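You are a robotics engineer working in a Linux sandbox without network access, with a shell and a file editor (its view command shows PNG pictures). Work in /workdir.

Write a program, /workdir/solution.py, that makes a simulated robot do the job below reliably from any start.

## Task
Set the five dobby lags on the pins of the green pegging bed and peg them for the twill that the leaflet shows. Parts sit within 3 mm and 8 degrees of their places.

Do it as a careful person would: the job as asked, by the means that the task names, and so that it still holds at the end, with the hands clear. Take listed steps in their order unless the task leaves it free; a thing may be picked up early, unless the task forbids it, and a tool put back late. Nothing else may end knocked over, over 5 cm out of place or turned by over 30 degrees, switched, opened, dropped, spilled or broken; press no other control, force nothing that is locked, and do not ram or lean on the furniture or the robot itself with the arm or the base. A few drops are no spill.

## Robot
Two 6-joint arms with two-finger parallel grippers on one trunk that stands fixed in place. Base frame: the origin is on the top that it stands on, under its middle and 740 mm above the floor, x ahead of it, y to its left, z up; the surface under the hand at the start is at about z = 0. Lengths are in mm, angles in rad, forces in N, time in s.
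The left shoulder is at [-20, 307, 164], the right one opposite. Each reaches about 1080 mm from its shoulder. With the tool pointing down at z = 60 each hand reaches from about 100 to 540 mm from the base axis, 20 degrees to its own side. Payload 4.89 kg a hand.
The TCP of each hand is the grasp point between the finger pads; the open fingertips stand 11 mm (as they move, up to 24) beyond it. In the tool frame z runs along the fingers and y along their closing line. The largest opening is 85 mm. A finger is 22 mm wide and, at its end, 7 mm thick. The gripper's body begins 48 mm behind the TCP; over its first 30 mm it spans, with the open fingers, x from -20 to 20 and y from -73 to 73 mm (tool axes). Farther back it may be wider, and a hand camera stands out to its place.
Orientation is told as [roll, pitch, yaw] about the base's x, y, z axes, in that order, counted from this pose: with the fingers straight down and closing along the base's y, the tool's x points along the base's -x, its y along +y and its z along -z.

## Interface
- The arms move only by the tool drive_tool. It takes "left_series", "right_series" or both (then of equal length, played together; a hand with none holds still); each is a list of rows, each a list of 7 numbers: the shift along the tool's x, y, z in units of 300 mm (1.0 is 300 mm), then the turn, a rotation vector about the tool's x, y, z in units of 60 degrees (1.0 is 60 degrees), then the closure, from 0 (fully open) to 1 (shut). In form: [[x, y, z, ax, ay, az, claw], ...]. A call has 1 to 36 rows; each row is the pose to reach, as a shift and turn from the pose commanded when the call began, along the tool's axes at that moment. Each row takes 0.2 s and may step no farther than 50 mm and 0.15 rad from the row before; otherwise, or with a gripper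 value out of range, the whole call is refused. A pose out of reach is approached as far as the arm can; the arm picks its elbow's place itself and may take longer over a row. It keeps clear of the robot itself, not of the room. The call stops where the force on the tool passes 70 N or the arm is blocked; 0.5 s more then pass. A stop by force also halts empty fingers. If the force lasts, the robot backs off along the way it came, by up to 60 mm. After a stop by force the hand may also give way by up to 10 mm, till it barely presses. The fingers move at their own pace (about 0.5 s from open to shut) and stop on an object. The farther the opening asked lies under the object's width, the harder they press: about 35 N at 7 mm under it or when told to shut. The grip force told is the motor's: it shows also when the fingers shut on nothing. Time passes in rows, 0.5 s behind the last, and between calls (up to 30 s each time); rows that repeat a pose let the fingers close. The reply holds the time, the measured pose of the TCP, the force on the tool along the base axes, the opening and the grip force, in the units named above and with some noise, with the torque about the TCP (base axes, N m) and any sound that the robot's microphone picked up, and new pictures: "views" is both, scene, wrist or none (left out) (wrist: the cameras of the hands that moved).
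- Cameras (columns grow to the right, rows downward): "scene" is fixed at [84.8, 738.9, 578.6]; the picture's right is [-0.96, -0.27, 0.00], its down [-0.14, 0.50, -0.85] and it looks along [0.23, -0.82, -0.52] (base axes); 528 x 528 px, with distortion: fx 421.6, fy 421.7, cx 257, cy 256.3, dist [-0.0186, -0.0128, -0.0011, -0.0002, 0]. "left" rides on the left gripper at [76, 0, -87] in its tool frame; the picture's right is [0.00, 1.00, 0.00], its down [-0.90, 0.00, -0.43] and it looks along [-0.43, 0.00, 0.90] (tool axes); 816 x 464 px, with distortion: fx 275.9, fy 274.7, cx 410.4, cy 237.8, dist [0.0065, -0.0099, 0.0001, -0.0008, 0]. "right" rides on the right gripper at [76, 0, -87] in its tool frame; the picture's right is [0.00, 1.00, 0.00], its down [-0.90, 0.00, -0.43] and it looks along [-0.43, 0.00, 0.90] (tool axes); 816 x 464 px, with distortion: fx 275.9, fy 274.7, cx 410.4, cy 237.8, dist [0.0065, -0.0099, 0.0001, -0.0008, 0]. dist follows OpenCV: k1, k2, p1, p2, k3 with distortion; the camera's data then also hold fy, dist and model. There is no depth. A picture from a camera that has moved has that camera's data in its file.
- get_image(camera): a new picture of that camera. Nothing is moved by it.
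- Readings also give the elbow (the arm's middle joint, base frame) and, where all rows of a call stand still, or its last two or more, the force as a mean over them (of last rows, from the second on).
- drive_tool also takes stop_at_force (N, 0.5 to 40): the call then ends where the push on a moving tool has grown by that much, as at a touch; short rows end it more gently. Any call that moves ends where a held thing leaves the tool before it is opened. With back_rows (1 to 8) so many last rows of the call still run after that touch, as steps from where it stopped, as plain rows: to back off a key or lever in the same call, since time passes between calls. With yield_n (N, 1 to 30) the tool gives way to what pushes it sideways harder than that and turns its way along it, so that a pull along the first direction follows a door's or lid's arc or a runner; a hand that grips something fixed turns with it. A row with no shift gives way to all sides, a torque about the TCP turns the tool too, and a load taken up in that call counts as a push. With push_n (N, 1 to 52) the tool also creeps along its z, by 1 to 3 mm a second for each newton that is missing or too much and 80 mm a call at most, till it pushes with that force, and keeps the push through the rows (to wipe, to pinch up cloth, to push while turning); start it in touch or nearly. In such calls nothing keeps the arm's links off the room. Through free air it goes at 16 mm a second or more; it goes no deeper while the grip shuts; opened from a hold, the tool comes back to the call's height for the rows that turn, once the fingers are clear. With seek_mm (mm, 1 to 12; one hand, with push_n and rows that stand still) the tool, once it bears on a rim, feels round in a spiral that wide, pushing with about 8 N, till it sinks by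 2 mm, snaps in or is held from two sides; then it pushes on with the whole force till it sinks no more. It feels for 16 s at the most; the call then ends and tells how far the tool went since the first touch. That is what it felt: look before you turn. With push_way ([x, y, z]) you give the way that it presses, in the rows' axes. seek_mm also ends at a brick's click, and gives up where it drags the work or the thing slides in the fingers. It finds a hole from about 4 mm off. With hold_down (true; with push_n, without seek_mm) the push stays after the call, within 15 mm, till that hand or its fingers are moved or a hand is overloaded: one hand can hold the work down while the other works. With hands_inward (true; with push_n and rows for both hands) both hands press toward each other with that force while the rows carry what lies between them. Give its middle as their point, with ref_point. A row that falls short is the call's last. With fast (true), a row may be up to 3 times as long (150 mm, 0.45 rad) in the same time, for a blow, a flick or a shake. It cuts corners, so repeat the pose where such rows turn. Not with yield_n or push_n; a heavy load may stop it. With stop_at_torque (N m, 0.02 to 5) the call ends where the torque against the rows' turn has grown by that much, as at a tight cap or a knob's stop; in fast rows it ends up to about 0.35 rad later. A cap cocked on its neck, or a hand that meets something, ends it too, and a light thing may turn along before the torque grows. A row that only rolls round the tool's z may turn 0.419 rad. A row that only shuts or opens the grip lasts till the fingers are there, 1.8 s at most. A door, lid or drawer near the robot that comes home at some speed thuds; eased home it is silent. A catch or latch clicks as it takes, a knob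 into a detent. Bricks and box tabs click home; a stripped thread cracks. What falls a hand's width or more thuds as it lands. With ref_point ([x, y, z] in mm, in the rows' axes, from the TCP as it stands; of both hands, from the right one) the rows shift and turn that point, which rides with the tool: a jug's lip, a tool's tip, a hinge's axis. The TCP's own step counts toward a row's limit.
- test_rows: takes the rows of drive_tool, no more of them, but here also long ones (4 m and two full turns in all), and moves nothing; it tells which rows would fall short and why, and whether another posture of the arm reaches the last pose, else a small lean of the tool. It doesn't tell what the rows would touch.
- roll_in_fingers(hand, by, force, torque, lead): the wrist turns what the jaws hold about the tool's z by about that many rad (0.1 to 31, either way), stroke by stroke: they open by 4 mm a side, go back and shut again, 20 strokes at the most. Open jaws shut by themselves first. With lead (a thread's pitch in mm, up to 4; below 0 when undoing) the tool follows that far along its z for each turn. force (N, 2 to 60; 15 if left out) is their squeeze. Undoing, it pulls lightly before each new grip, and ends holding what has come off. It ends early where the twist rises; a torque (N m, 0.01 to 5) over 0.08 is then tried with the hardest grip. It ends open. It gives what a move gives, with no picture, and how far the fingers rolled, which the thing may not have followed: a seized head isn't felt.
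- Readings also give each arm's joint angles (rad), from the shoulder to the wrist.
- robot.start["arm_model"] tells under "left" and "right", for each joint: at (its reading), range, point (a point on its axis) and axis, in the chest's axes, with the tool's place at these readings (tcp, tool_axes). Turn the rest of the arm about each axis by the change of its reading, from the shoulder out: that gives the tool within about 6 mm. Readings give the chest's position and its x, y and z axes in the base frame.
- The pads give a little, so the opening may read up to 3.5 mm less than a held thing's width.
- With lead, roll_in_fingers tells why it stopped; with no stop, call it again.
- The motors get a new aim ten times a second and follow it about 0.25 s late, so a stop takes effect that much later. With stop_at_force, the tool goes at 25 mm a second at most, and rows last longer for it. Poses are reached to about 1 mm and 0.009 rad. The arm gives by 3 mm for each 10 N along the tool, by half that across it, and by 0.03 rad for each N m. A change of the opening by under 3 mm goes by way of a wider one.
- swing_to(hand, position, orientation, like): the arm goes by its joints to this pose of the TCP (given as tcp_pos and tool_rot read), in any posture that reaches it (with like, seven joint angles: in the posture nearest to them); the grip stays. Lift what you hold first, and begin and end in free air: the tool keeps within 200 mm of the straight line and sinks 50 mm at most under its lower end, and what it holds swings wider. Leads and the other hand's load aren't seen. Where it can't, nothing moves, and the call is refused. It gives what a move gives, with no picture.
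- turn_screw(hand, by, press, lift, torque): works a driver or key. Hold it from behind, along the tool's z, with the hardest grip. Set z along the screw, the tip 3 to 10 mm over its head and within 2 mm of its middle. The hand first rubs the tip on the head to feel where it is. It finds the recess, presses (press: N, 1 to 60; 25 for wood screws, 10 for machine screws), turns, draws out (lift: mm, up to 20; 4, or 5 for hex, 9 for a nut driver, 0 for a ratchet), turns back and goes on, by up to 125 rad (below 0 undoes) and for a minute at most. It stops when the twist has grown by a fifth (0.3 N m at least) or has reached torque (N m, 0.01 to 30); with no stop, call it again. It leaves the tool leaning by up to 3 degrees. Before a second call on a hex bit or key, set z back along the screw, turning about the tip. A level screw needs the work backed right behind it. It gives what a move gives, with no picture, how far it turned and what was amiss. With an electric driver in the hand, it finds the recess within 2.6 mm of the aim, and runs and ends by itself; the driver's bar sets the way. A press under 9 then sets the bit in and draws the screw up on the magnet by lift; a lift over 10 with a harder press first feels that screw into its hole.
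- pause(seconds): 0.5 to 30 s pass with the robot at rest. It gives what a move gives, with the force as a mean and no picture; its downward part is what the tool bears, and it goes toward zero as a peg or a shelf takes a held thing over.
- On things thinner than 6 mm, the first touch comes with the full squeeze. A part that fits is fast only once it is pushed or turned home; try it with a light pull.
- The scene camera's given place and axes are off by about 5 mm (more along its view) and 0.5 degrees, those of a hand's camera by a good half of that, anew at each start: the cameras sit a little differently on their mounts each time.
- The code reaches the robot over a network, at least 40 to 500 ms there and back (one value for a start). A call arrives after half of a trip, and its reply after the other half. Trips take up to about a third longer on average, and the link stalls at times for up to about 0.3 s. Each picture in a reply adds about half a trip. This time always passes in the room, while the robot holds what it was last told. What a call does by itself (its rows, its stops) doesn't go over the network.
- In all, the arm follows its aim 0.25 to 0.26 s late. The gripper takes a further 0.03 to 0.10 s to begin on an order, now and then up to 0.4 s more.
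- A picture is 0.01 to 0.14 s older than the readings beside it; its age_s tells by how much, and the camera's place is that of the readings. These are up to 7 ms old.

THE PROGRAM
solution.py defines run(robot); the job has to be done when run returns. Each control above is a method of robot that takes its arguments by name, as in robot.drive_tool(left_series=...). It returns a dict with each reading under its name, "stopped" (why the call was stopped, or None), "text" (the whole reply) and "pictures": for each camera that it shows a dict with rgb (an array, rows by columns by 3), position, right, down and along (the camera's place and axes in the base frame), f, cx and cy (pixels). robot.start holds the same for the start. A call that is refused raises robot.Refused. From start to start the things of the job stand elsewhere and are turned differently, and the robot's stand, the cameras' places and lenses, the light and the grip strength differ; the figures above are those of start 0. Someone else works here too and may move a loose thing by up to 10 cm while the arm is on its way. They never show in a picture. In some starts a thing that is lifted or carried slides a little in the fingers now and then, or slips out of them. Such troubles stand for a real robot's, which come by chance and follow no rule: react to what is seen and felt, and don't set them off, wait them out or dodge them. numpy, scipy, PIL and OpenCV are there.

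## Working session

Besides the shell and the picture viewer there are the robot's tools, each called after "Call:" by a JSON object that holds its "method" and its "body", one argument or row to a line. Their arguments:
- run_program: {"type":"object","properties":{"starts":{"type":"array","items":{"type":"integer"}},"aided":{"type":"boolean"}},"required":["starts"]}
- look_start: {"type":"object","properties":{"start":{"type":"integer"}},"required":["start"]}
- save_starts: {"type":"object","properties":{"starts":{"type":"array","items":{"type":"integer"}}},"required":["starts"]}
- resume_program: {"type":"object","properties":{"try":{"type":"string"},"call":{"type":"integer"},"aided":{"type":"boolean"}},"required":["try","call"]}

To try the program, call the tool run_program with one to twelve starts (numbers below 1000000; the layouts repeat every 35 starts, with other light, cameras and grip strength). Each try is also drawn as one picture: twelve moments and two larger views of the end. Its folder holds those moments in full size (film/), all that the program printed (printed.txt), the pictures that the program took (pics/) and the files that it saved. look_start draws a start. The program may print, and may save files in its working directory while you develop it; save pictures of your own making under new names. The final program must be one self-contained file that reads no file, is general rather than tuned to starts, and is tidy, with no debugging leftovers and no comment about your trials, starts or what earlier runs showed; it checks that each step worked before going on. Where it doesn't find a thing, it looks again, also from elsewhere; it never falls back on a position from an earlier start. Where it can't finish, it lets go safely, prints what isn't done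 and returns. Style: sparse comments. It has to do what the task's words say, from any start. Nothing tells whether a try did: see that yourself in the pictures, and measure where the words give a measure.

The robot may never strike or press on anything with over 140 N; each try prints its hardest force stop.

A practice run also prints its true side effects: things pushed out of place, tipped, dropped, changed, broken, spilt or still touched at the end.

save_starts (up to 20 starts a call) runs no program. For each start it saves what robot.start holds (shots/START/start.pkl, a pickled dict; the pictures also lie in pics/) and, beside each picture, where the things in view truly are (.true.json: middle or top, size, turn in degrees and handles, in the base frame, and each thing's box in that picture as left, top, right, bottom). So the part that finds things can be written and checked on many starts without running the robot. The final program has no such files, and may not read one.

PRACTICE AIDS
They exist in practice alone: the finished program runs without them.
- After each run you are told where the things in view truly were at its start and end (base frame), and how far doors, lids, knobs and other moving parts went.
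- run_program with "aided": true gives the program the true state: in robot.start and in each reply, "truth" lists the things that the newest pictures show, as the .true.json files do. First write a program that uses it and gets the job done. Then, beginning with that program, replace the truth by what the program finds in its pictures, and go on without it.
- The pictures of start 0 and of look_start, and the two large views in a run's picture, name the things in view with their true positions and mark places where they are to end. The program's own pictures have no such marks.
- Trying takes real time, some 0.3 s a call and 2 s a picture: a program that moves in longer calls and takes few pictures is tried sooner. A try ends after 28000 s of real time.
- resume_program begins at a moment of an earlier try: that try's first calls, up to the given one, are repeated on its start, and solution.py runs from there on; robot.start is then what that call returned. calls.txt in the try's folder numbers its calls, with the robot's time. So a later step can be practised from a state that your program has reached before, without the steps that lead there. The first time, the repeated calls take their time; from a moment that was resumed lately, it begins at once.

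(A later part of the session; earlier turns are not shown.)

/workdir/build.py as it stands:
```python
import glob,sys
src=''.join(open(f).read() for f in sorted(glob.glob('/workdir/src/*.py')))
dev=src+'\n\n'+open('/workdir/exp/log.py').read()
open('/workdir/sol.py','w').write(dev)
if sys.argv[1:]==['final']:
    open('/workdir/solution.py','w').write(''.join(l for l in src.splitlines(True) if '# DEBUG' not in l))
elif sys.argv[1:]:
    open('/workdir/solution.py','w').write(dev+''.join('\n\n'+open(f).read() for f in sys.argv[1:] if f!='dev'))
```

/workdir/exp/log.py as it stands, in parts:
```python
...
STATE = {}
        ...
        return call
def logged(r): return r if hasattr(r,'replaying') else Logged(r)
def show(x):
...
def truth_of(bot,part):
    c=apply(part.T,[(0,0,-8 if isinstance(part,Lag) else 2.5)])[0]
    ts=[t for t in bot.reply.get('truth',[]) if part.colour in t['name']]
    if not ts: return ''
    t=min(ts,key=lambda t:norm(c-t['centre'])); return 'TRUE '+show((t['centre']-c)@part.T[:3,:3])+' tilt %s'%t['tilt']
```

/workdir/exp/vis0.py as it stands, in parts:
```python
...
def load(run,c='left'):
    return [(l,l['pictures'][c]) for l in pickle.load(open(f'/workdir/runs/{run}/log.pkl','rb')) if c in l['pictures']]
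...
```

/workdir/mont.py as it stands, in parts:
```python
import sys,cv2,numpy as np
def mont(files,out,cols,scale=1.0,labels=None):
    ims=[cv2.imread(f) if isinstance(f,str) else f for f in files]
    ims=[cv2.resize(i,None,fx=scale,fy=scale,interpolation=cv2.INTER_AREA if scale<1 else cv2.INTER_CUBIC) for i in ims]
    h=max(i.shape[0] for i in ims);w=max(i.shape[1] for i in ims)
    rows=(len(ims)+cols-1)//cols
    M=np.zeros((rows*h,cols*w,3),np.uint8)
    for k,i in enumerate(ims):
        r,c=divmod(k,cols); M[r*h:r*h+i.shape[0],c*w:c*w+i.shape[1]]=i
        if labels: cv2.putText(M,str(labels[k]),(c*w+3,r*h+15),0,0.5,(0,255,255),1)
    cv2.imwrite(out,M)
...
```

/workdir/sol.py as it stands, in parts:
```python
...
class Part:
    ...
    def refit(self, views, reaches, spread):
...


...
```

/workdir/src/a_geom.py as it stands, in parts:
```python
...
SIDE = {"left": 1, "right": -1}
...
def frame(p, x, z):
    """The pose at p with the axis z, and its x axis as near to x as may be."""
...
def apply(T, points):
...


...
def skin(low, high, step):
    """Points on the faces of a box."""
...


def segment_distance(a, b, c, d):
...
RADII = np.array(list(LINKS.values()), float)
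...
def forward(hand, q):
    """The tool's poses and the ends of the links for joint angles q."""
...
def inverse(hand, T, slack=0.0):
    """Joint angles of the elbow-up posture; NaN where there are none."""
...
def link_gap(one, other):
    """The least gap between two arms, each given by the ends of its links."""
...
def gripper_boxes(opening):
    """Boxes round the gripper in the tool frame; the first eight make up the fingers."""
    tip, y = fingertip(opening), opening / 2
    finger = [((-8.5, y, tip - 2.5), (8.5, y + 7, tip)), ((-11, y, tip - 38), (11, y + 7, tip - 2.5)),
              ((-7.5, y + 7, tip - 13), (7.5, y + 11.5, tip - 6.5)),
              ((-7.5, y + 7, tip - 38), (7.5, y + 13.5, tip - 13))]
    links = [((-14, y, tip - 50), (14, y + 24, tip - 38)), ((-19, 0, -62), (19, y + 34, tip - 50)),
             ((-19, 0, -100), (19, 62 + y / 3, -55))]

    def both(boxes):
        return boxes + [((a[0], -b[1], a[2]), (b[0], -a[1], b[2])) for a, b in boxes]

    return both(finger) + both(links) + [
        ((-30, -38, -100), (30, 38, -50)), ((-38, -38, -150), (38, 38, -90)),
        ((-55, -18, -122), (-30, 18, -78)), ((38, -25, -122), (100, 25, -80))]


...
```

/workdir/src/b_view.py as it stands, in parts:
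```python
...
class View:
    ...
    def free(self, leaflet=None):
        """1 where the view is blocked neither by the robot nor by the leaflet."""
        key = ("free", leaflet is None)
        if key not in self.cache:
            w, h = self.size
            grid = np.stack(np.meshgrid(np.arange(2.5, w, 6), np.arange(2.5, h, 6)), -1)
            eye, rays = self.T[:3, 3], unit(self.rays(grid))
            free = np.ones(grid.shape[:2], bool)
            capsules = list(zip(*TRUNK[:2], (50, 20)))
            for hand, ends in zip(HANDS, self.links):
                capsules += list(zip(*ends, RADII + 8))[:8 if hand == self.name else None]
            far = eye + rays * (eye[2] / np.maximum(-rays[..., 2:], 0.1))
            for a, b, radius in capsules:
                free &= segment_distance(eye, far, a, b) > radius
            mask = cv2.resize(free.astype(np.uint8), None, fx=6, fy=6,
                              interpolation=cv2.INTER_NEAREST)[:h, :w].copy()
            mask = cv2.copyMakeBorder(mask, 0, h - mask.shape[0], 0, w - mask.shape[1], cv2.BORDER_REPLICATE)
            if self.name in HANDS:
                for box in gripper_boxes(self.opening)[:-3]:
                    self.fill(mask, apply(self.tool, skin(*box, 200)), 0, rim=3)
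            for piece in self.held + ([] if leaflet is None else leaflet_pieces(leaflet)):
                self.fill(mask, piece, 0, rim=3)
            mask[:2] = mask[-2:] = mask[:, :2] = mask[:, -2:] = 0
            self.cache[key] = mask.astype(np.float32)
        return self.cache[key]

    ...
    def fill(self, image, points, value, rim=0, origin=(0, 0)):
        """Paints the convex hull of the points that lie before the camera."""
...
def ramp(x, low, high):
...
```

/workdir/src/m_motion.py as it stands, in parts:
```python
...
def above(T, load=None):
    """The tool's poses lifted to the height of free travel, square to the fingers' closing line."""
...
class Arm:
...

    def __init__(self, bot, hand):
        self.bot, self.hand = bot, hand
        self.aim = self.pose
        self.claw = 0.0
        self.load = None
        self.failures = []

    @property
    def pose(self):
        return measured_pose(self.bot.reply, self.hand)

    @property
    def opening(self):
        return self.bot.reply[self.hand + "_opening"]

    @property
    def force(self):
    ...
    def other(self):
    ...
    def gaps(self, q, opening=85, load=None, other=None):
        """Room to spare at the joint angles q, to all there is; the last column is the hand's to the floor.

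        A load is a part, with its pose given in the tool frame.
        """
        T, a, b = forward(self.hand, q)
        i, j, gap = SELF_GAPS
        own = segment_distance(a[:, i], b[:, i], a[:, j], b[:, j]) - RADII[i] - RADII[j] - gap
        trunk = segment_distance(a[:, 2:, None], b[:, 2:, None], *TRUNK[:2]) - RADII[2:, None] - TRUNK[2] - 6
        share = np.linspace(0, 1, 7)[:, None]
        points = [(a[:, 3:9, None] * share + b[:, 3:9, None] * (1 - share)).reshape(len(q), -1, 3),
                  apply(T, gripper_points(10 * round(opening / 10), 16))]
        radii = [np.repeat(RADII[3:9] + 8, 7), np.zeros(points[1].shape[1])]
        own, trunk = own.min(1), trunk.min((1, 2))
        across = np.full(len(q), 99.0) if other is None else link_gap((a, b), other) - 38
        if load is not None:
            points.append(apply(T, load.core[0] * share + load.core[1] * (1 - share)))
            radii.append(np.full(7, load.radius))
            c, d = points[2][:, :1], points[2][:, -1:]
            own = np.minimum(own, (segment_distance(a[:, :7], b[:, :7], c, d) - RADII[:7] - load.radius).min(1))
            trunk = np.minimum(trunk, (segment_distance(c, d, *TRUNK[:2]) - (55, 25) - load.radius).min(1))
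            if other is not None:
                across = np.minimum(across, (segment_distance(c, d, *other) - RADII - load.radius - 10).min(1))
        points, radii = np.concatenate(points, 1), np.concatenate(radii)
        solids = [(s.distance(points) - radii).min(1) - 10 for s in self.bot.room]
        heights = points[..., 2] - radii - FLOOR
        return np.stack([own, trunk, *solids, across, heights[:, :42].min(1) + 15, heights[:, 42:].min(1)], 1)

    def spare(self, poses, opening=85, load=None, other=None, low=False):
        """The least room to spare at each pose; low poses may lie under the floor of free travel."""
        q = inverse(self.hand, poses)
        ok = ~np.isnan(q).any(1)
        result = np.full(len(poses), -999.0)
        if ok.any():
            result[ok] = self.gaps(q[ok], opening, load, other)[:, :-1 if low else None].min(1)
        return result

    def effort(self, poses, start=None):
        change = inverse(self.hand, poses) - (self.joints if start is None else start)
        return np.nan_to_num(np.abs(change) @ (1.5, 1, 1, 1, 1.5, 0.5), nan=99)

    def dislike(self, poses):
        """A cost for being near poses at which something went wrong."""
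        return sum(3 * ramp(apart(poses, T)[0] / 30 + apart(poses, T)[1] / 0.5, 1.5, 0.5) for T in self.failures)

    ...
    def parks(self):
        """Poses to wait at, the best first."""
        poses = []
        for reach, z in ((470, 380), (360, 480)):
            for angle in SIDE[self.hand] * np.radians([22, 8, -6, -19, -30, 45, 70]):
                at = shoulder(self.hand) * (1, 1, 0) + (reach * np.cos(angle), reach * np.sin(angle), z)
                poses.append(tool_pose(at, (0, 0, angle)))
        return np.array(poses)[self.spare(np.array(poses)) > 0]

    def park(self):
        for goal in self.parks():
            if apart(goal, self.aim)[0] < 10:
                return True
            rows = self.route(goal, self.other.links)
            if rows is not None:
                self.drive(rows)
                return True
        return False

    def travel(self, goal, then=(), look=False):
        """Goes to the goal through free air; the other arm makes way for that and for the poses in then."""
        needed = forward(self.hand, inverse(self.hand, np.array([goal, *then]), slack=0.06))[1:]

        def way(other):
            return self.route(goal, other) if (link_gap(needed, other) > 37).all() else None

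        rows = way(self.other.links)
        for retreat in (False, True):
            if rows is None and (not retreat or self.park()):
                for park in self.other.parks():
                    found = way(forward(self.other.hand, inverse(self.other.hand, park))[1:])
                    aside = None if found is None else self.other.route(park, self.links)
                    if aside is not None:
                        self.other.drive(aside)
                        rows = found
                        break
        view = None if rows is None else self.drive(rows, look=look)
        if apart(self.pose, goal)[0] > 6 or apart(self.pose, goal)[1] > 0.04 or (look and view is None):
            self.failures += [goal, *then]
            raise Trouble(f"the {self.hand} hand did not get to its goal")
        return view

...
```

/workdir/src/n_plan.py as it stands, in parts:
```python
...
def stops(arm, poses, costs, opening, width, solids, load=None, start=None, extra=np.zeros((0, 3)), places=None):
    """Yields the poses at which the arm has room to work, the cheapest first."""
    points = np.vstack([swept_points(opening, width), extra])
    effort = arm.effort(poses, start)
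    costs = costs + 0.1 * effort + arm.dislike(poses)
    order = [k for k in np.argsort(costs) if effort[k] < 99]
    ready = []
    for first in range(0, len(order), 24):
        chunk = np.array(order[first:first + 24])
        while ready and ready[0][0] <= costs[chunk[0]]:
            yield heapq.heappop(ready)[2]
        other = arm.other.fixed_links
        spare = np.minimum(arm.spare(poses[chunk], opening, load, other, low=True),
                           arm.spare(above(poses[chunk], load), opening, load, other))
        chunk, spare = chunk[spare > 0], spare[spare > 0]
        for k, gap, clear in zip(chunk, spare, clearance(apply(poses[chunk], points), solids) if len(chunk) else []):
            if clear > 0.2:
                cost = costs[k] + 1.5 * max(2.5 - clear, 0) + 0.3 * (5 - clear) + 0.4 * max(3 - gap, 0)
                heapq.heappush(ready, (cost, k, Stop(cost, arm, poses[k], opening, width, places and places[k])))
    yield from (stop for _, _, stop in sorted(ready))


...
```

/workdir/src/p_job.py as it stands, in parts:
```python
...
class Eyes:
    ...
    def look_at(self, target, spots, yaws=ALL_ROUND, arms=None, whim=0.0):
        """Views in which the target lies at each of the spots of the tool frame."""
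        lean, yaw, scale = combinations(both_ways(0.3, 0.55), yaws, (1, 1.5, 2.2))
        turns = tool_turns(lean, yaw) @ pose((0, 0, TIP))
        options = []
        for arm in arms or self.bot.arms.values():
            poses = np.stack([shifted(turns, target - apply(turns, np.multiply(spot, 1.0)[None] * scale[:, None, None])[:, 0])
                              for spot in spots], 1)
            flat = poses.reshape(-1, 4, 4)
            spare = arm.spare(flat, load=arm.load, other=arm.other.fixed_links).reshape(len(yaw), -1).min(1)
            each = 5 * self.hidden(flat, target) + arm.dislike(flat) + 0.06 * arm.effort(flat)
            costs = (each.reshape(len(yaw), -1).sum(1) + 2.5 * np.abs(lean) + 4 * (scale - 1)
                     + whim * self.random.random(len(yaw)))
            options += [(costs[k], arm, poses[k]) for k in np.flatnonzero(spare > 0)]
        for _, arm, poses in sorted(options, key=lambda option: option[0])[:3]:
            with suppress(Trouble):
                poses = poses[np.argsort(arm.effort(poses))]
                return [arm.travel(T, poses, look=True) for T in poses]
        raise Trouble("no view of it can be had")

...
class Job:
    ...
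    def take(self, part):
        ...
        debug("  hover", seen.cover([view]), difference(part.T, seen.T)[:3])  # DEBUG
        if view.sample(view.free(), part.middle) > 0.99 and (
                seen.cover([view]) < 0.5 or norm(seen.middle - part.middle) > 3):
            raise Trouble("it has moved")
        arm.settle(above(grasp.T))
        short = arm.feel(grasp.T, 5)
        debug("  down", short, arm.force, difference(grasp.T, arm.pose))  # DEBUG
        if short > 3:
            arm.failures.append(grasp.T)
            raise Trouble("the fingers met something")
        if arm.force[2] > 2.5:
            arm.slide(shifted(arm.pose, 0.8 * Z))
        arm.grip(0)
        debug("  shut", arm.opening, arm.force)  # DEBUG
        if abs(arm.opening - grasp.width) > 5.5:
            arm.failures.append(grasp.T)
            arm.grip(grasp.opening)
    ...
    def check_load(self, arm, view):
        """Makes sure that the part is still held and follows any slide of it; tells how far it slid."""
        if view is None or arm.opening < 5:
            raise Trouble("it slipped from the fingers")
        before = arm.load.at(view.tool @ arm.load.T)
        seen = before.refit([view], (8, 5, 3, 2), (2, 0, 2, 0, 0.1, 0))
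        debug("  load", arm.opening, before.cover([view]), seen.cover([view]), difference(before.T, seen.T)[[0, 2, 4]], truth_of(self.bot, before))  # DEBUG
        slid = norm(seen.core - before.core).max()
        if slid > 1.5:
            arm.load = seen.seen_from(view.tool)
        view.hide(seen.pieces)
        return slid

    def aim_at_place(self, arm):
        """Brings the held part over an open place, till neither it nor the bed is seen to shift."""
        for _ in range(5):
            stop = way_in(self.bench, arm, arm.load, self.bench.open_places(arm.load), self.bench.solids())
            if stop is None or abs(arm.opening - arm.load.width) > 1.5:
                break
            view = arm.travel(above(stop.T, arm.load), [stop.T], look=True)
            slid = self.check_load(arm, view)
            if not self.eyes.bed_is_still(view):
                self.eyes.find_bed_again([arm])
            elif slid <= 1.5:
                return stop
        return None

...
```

View /workdir/runs/011_start0/film.png

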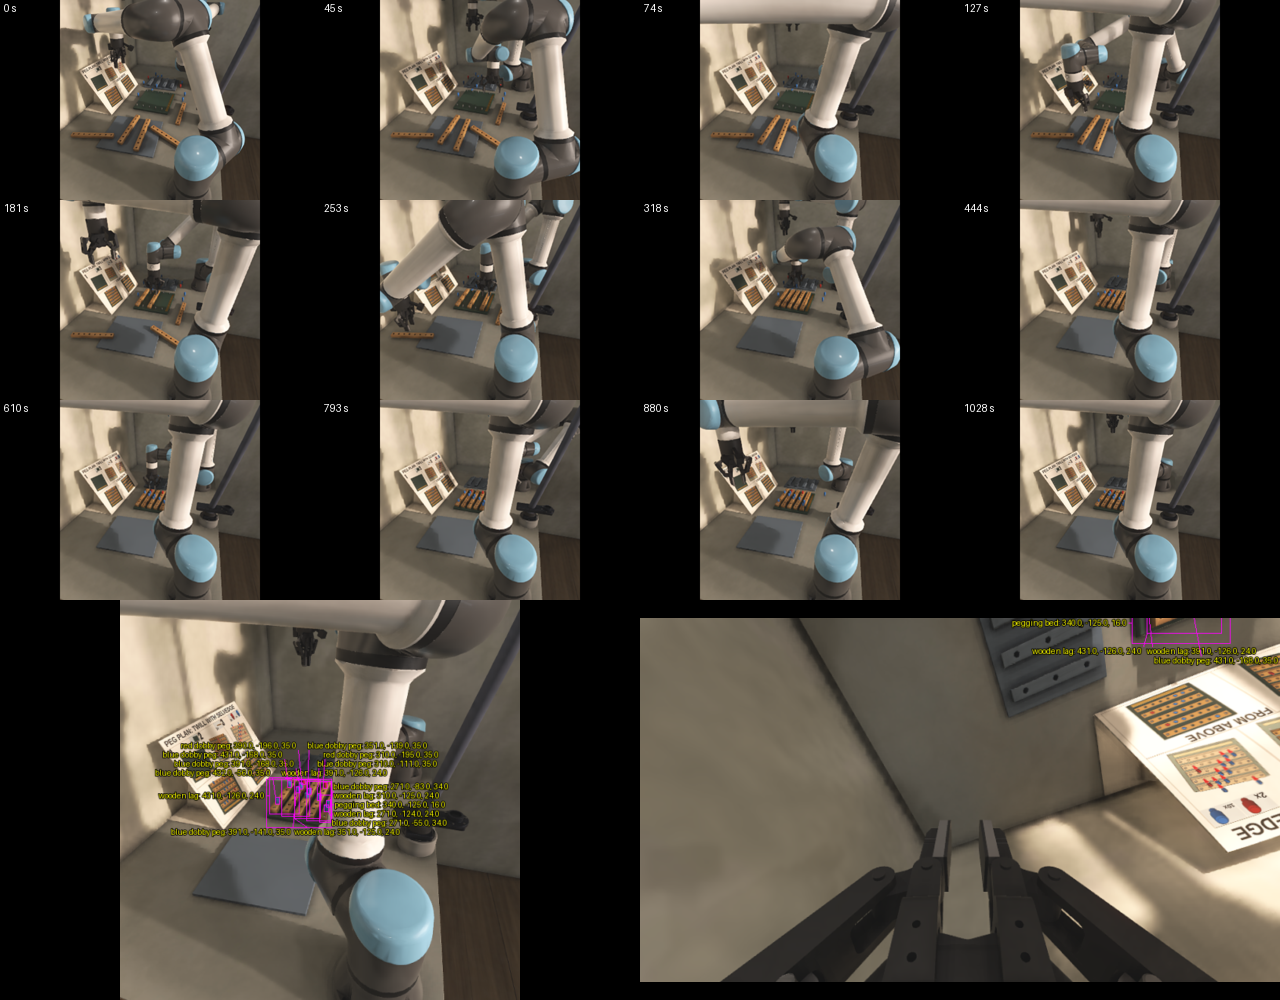

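```bash
cd /workdir; ls runs/011_start0; sed -i "s/def logged(r): return r if hasattr(r,'replaying') else Logged(r)/def logged(r): return r if type(r).__name__=='Replay' else Logged(r)/" exp/log.py; grep -n -E "tilt [1-9]" runs/011_start0/printed.txt | grep -E "check" ; grep -E " (in|take|near) " runs/011_start0/printed.txt | tail -32 | grep -E " in |take" | cut -c1-150 | head -18; ls runs/011_start0/pics | grep png | sed -n '25,75p' | tr '\n' ' '; cat runs/011_start0/pics/050_right.json | head -c 600
```

```text
calls.txt
film
film.png
pics
printed.txt
solution.py
0   in the blue peg in hole 3 of lag 2 0.30 [-0.11 0.22 0.04] [-1.5 0.10 6.6] None
0   check the blue peg in hole 3 of lag 2 0.65 0.66 [-0.09 -0.08 0.6 0.00 0.00] TRUE [-0.5 0.49 0.5] tilt 0
0 take left 0.58 30.50 12.50 <214.8 -370.8 41.6 tilt 180 yaw -15.0> the red peg in hole 6 of lag 2
0   in the red peg in hole 6 of lag 2 0.16 [-0.5 0.34 1.0] [-0.8 1.6 5.8] None
0   check the red peg in hole 6 of lag 2 0.74 0.85 [0.22 -0.12 2.1 0.00 0.00] TRUE [-0.5 0.13 0.5] tilt 0
0 take left 0.43 30.50 12.50 <162.6 -256.2 40.4 tilt 180 yaw 90.0> the blue peg in hole 3 of lag 3
0 take left 0.46 30.50 12.50 <162.5 -256.1 40.6 tilt 180 yaw 135.0> the blue peg in hole 2 of lag 1
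0 take right 0.10 30.50 12.50 <166.5 -181.1 40.4 tilt 180 yaw -105.0> the blue peg in hole 2 of lag 1
0   in the blue peg in hole 2 of lag 1 0.13 [0.49 -0.09 -0.6] [0.00 0.20 5.5] None
0   check the blue peg in hole 2 of lag 1 0.72 0.73 [-0.06 -0.09 -0.32 0.00 0.00] TRUE [-0.21 0.28 0.5] tilt 0
0 take right 0.06 30.50 12.50 <476.5 -159.9 40.9 tilt 180 yaw -150.0> the blue peg in hole 1 of lag 5
0   in the blue peg in hole 3 of lag 3 0.47 [0.18 0.34 4.1] [0.20 1.5 1.1] stopped in row 7 (right hand): the force on the tool changed by as much as 
0   check the blue peg in hole 3 of lag 3 0.84 0.85 [-0.43 -0.17 -0.21 0.00 0.00] TRUE [27.2 0.7 0.5] tilt 0
0 take right 0.21 30.50 12.50 <408.4 -269.4 36.0 tilt 180 yaw 104.7> the blue peg in hole 1 of lag 5
0 take right 2.76 30.50 12.50 <410.3 -286.8 23.9 tilt 135 yaw 86.5> the blue peg in hole 1 of lag 5
0   in the blue peg in hole 1 of lag 5 3.32 [0.40 0.28 1.5] [0.40 0.5 1.0] stopped in row 7 (right hand): the force on the tool changed by as much as 
0   check the blue peg in hole 1 of lag 5 0.54 0.55 [-0.48 0.7 -0.7 0.00 0.00] TRUE [84.9 -39.3 0.5] tilt 0
0 take right 2.51 30.50 12.50 <435.4 -538.7 25.2 tilt 140 yaw -89.6> the blue peg in hole 1 of lag 1
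049_right.png 051_right.png 052_right.png 057_right.png 058_right.png 059_right.png 066_right.png 067_right.png 069_right.png 070_right.png 076_right.png 077_right.png 084_right.png 087_right.png 088_right.png 089_right.png 096_right.png 097_right.png 098_right.png 099_right.png 100_right.png 102_right.png 103_right.png 108_right.png 110_right.png 111_right.png 112_right.png 117_right.png 118_right.png 119_right.png 125_right.png 126_left.png 127_left.png 128_left.png 133_left.png 135_left.png 137_left.png 145_left.png 146_left.png 147_left.png 149_left.png 153_left.png 154_left.png 155_left.png 156_left.png 163_left.png 165_left.png 166_left.png 167_left.png 172_left.png 173_left.png cat: runs/011_start0/pics/050_right.json: No such file or directory
```

```bash
cd /workdir/runs/011_start0/pics && ls *.png | sed -n '76,140p' | tr '\n' ' ' ; python3 /workdir/mont.py /workdir/tmp/m.png 3 0.62 057_right.png 058_right.png 088_right.png 153_left.png 154_left.png 163_left.png 172_left.png 173_left.png $(ls *.png | sed -n '80,86p')
```

```text
178_left.png 181_right.png 182_right.png 183_right.png 187_right.png 188_right.png 194_right.png 195_right.png 196_right.png 197_right.png 200_right.png 201_right.png 208_right.png 209_right.png 210_right.png 211_right.png 217_right.png 218_right.png 219_right.png 225_right.png 226_right.png 227_right.png 228_right.png 233_right.png 234_right.png 239_right.png 240_right.png 241_right.png 245_left.png 250_left.png 251_left.png 257_left.png 262_left.png 263_left.png 264_left.png 268_left.png 269_left.png 275_left.png 278_right.png 279_right.png 283_right.png 284_right.png 285_right.png 286_right.png 289_right.png 290_right.png 291_right.png 292_right.png 293_right.png 296_right.png 298_right.png 304_right.png 305_right.png 306_right.png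 307_right.png 311_right.png 312_right.png 313_right.png 320_right.png 321_right.png 322_right.png 325_right.png 326_right.png 327_right.png 328_right.png 
```

View /workdir/tmp/m.png

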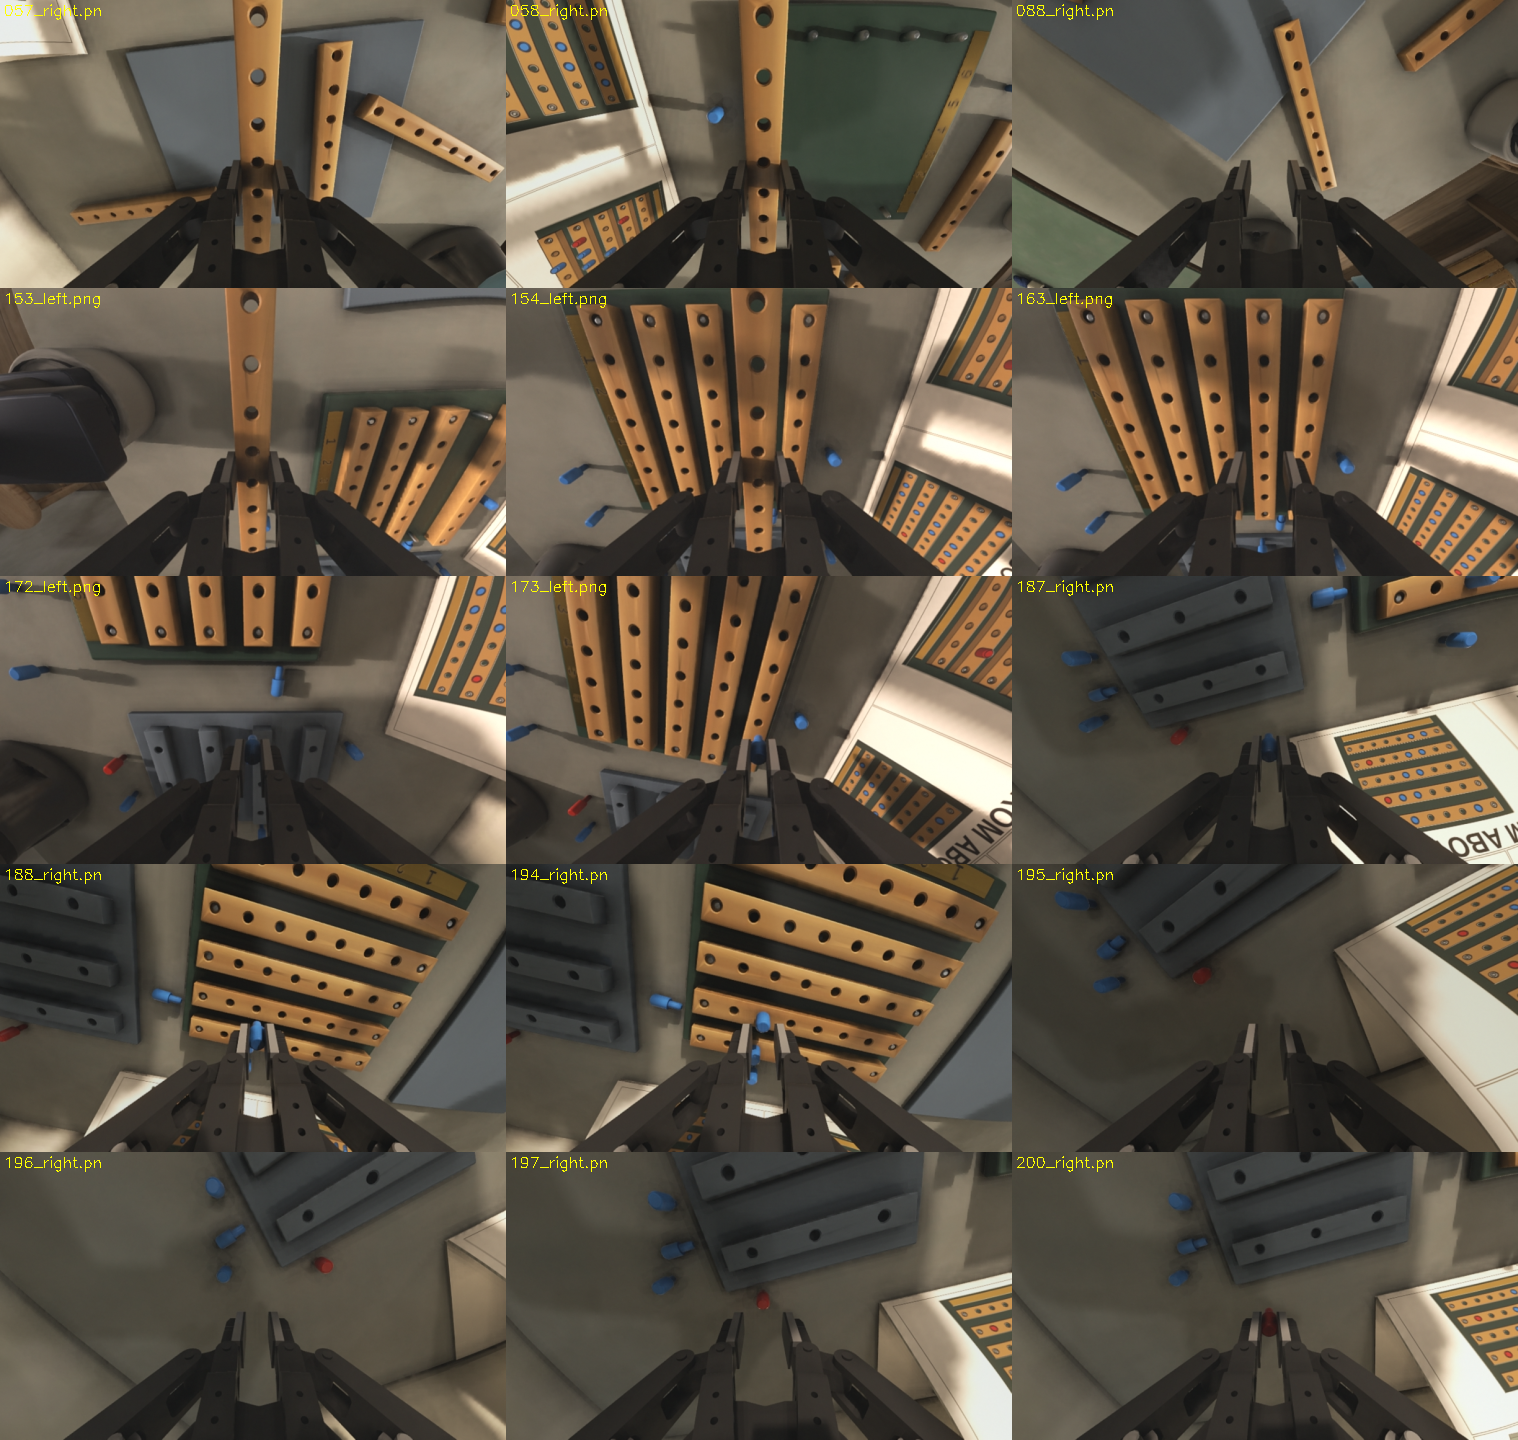

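```bash
cd /workdir && python3 - <<'E'
s=open('src/a_geom.py').read()
s=s.replace('''    links = [((-14, y, tip - 50), (14, y + 24, tip - 38)), ((-19, 0, -62), (19, y + 34, tip - 50)),
             ((-19, 0, -100), (19, 62 + y / 3, -55))]''','''    links = [((-14, y, tip - 50), (14, y + 24, tip - 38)), ((-19, min(y, 9), -62), (19, y + 34, tip - 50)),
             ((-19, 0, -100), (19, 62 + y / 3, -55))]''')
open('src/a_geom.py','w').write(s)
s=open('src/b_view.py').read()
s=s.replace("self.fill(mask, apply(self.tool, skin(*box, 200)), 0, rim=3)","self.fill(mask, apply(self.tool, skin(*box, 200)), 0, rim=1)")
open('src/b_view.py','w').write(s)
s=open('src/m_motion.py').read()
a=s.index('    @property\n    def fixed_links'); b=s.index('    @property\n    def other')
s=s[:a]+s[b:]
s=s.replace('''        across = np.full(len(q), 99.0) if other is None else link_gap((a, b), other) - 38
''','''        across = np.full((len(q), 1), 99.0) if other is None else link_gap((a[:, None], b[:, None]), other) - 38
''')
s=s.replace('''                across = np.minimum(across, (segment_distance(c, d, *other) - RADII - load.radius - 10).min(1))''','''                across = np.minimum(across, (segment_distance(c[:, None], d[:, None], *other) - RADII).min(-1)
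                                    - load.radius - 10)''')
s=s.replace("[own, trunk, *solids, across, heights","[own, trunk, *solids, across.max(1), heights")
s=s.replace('''        A load is a part, with its pose given in the tool frame.''','''        The load's pose is given in the tool frame. Of several postures of the other arm the best counts.''')
s=s.replace('''        result = np.full(len(poses), -999.0)
        if ok.any():
            result[ok] = self.gaps(q[ok], opening, load, other)[:, :-1 if low else None].min(1)
        return result
''','''        result = np.full(len(poses), -999.0)
        if ok.any():
            result[ok] = self.gaps(q[ok], opening, load)[:, :-1 if low else None].min(1)
        ok = result > 0
        if other is not None and ok.any():
            result[ok] = self.gaps(q[ok], opening, load, other)[:, :-1 if low else None].min(1)
        return result
''')
s=s.replace('''        for reach, z in ((470, 380), (360, 480)):
            for angle in SIDE[self.hand] * np.radians([22, 8, -6, -19, -30, 45, 70]):''','''        for reach, z, angles in ((470, 380, (22, 8, -6, -19, -30, 45, 70)), (360, 480, (22, -6, -30, -50, 45, 70))):
            for angle in SIDE[self.hand] * np.radians(angles):''')
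s=s.replace('''    def park(self):''','''    def parked_links(self):
        return forward(self.hand, inverse(self.hand, self.parks()))[1:]

    def park(self):''')
s=s.replace('''        return sum(3 * ramp(apart(poses, T)[0] / 30 + apart(poses, T)[1] / 0.5, 1.5, 0.5) for T in self.failures)''','''        return sum(ramp(length, 60, 30) * (0.7 + 2.5 * ramp(angle, 0.7, 0.25))
                   for length, angle in (apart(poses, T) for T in self.failures))''')
s=s.replace("self.failures += [goal, *then]","self.failures.append(goal)")
open('src/m_motion.py','w').write(s)
s=open('src/n_plan.py').read()
s=s.replace("        other = arm.other.fixed_links\n","").replace("    ready = []\n","    ready, other = [], arm.other.parked_links()\n")
s=s.replace("costs = costs + 0.1 * effort + arm.dislike(poses)","costs = costs + 0.1 * effort + arm.dislike(above(poses)) + np.maximum(-SIDE[arm.hand] * poses[:, 1, 3], 0) / 400")
open('src/n_plan.py','w').write(s)
s=open('src/p_job.py').read()
s=s.replace("arm.failures.append(grasp.T)","arm.failures.append(above(grasp.T))")
s=s.replace('''            spare = arm.spare(flat, load=arm.load, other=arm.other.fixed_links).reshape(len(yaw), -1).min(1)
''','''            spare = arm.spare(flat, load=arm.load).reshape(len(yaw), -1).min(1)
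''')
s=s.replace('''        for _, arm, poses in sorted(options, key=lambda option: option[0])[:3]:
''','''        options = ((arm, poses) for _, arm, poses in sorted(options, key=lambda option: option[0])
                   if arm.spare(poses, load=arm.load, other=arm.other.parked_links()).min() > 0)
        for arm, poses in islice(options, 4):
''')
s=s.replace("if slid > 1.5:","if slid > 3:").replace("elif slid <= 1.5:","elif slid <= 3:")
s=s.replace("seen = before.refit([view], (8, 5, 3, 2), (2, 0, 2, 0, 0.1, 0))","seen = before.refit([view], (8, 5, 3, 2), (2, 0, 2, 0, 0.1 if isinstance(before, Peg) else 0.01, 0))")
open('src/p_job.py','w').write(s)
s=open('exp/log.py').read()
s=s.replace("""    c=apply(part.T,[(0,0,-8 if isinstance(part,Lag) else 2.5)])[0]
""","""    c=apply(part.T,[(0,0,-8 if isinstance(part,Lag) else 2.5)])[0]
    if 'n' in STATE and 'fits' not in STATE: STATE['fits']=open('fits.pkl','wb')
    if 'n' in STATE: pickle.dump((STATE['n'],part.colour,part.T,{h:(c_.error,c_.cast) for h,c_ in bot.cameras.items()}),STATE['fits']); STATE['fits'].flush()
""")
open('exp/log.py','w').write(s)
E
python3 build.py dev; python3 tmp/t23.py 0 18 25 | cut -c1-100
```

```text
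0 15s
   w[184 187  23]t3 l c0.7+0.5 o42 lean-3/0 0.6s
   w[547 272  23]t3 l c0.3+2.2 o42 lean3/0 0.8s
   b[ 208 -437   12]t0 l c3.4+0.4 o30 lean-17/-17 1.5s
   b[ 411 -266    9]t98 r c3.1+3.9 o30 lean49/-48 1.6s
   b[ 435 -522    5]t90 r c4.8+4.0 o30 lean-40/49 1.1s
18 17s
   w[211 219  24]t3 r c1.2+2.2 o42 lean3/0 0.9s
   b[ 162 -343   14]t0 r c3.9+0.6 o30 lean34/34 2.3s
   b[ 161 -296   13]t0 r c2.6+0.5 o30 lean-17/-17 1.6s
   r[ 201 -442   12]t0 l c3.5+0.6 o30 lean-17/-17 1.5s
   b[ 375 -304   13]t103 l c6.0+3.6 o30 lean49/-54 1.6s
   b[ 522 -334    8]t90 r c3.0+3.7 o30 lean45/-44 1.3s
25 18s
   w[161 397  25]t0 l c6.3+0.3 o42 lean31/31 1.3s
   w[209 375  25]t0 r c3.2+0.3 o42 lean0/0 0.6s
   b[ 152 -303   23]t0 l c3.8+0.4 o30 lean-17/-17 1.7s
   b[82 25 13]t0 r c2.5+0.7 o30 lean-17/-17 1.0s
   b[  80 -193   32]t132 ASIDE r c2.1 w12.5 o30 lean-45 4.3s
   b[ 391 -452    6]t90 l c4.2+3.3 o30 lean-34/55 1.3s
   b[  63 -213    9]t52 l c2.8+0.4 o30 lean55/2 0.7s
```

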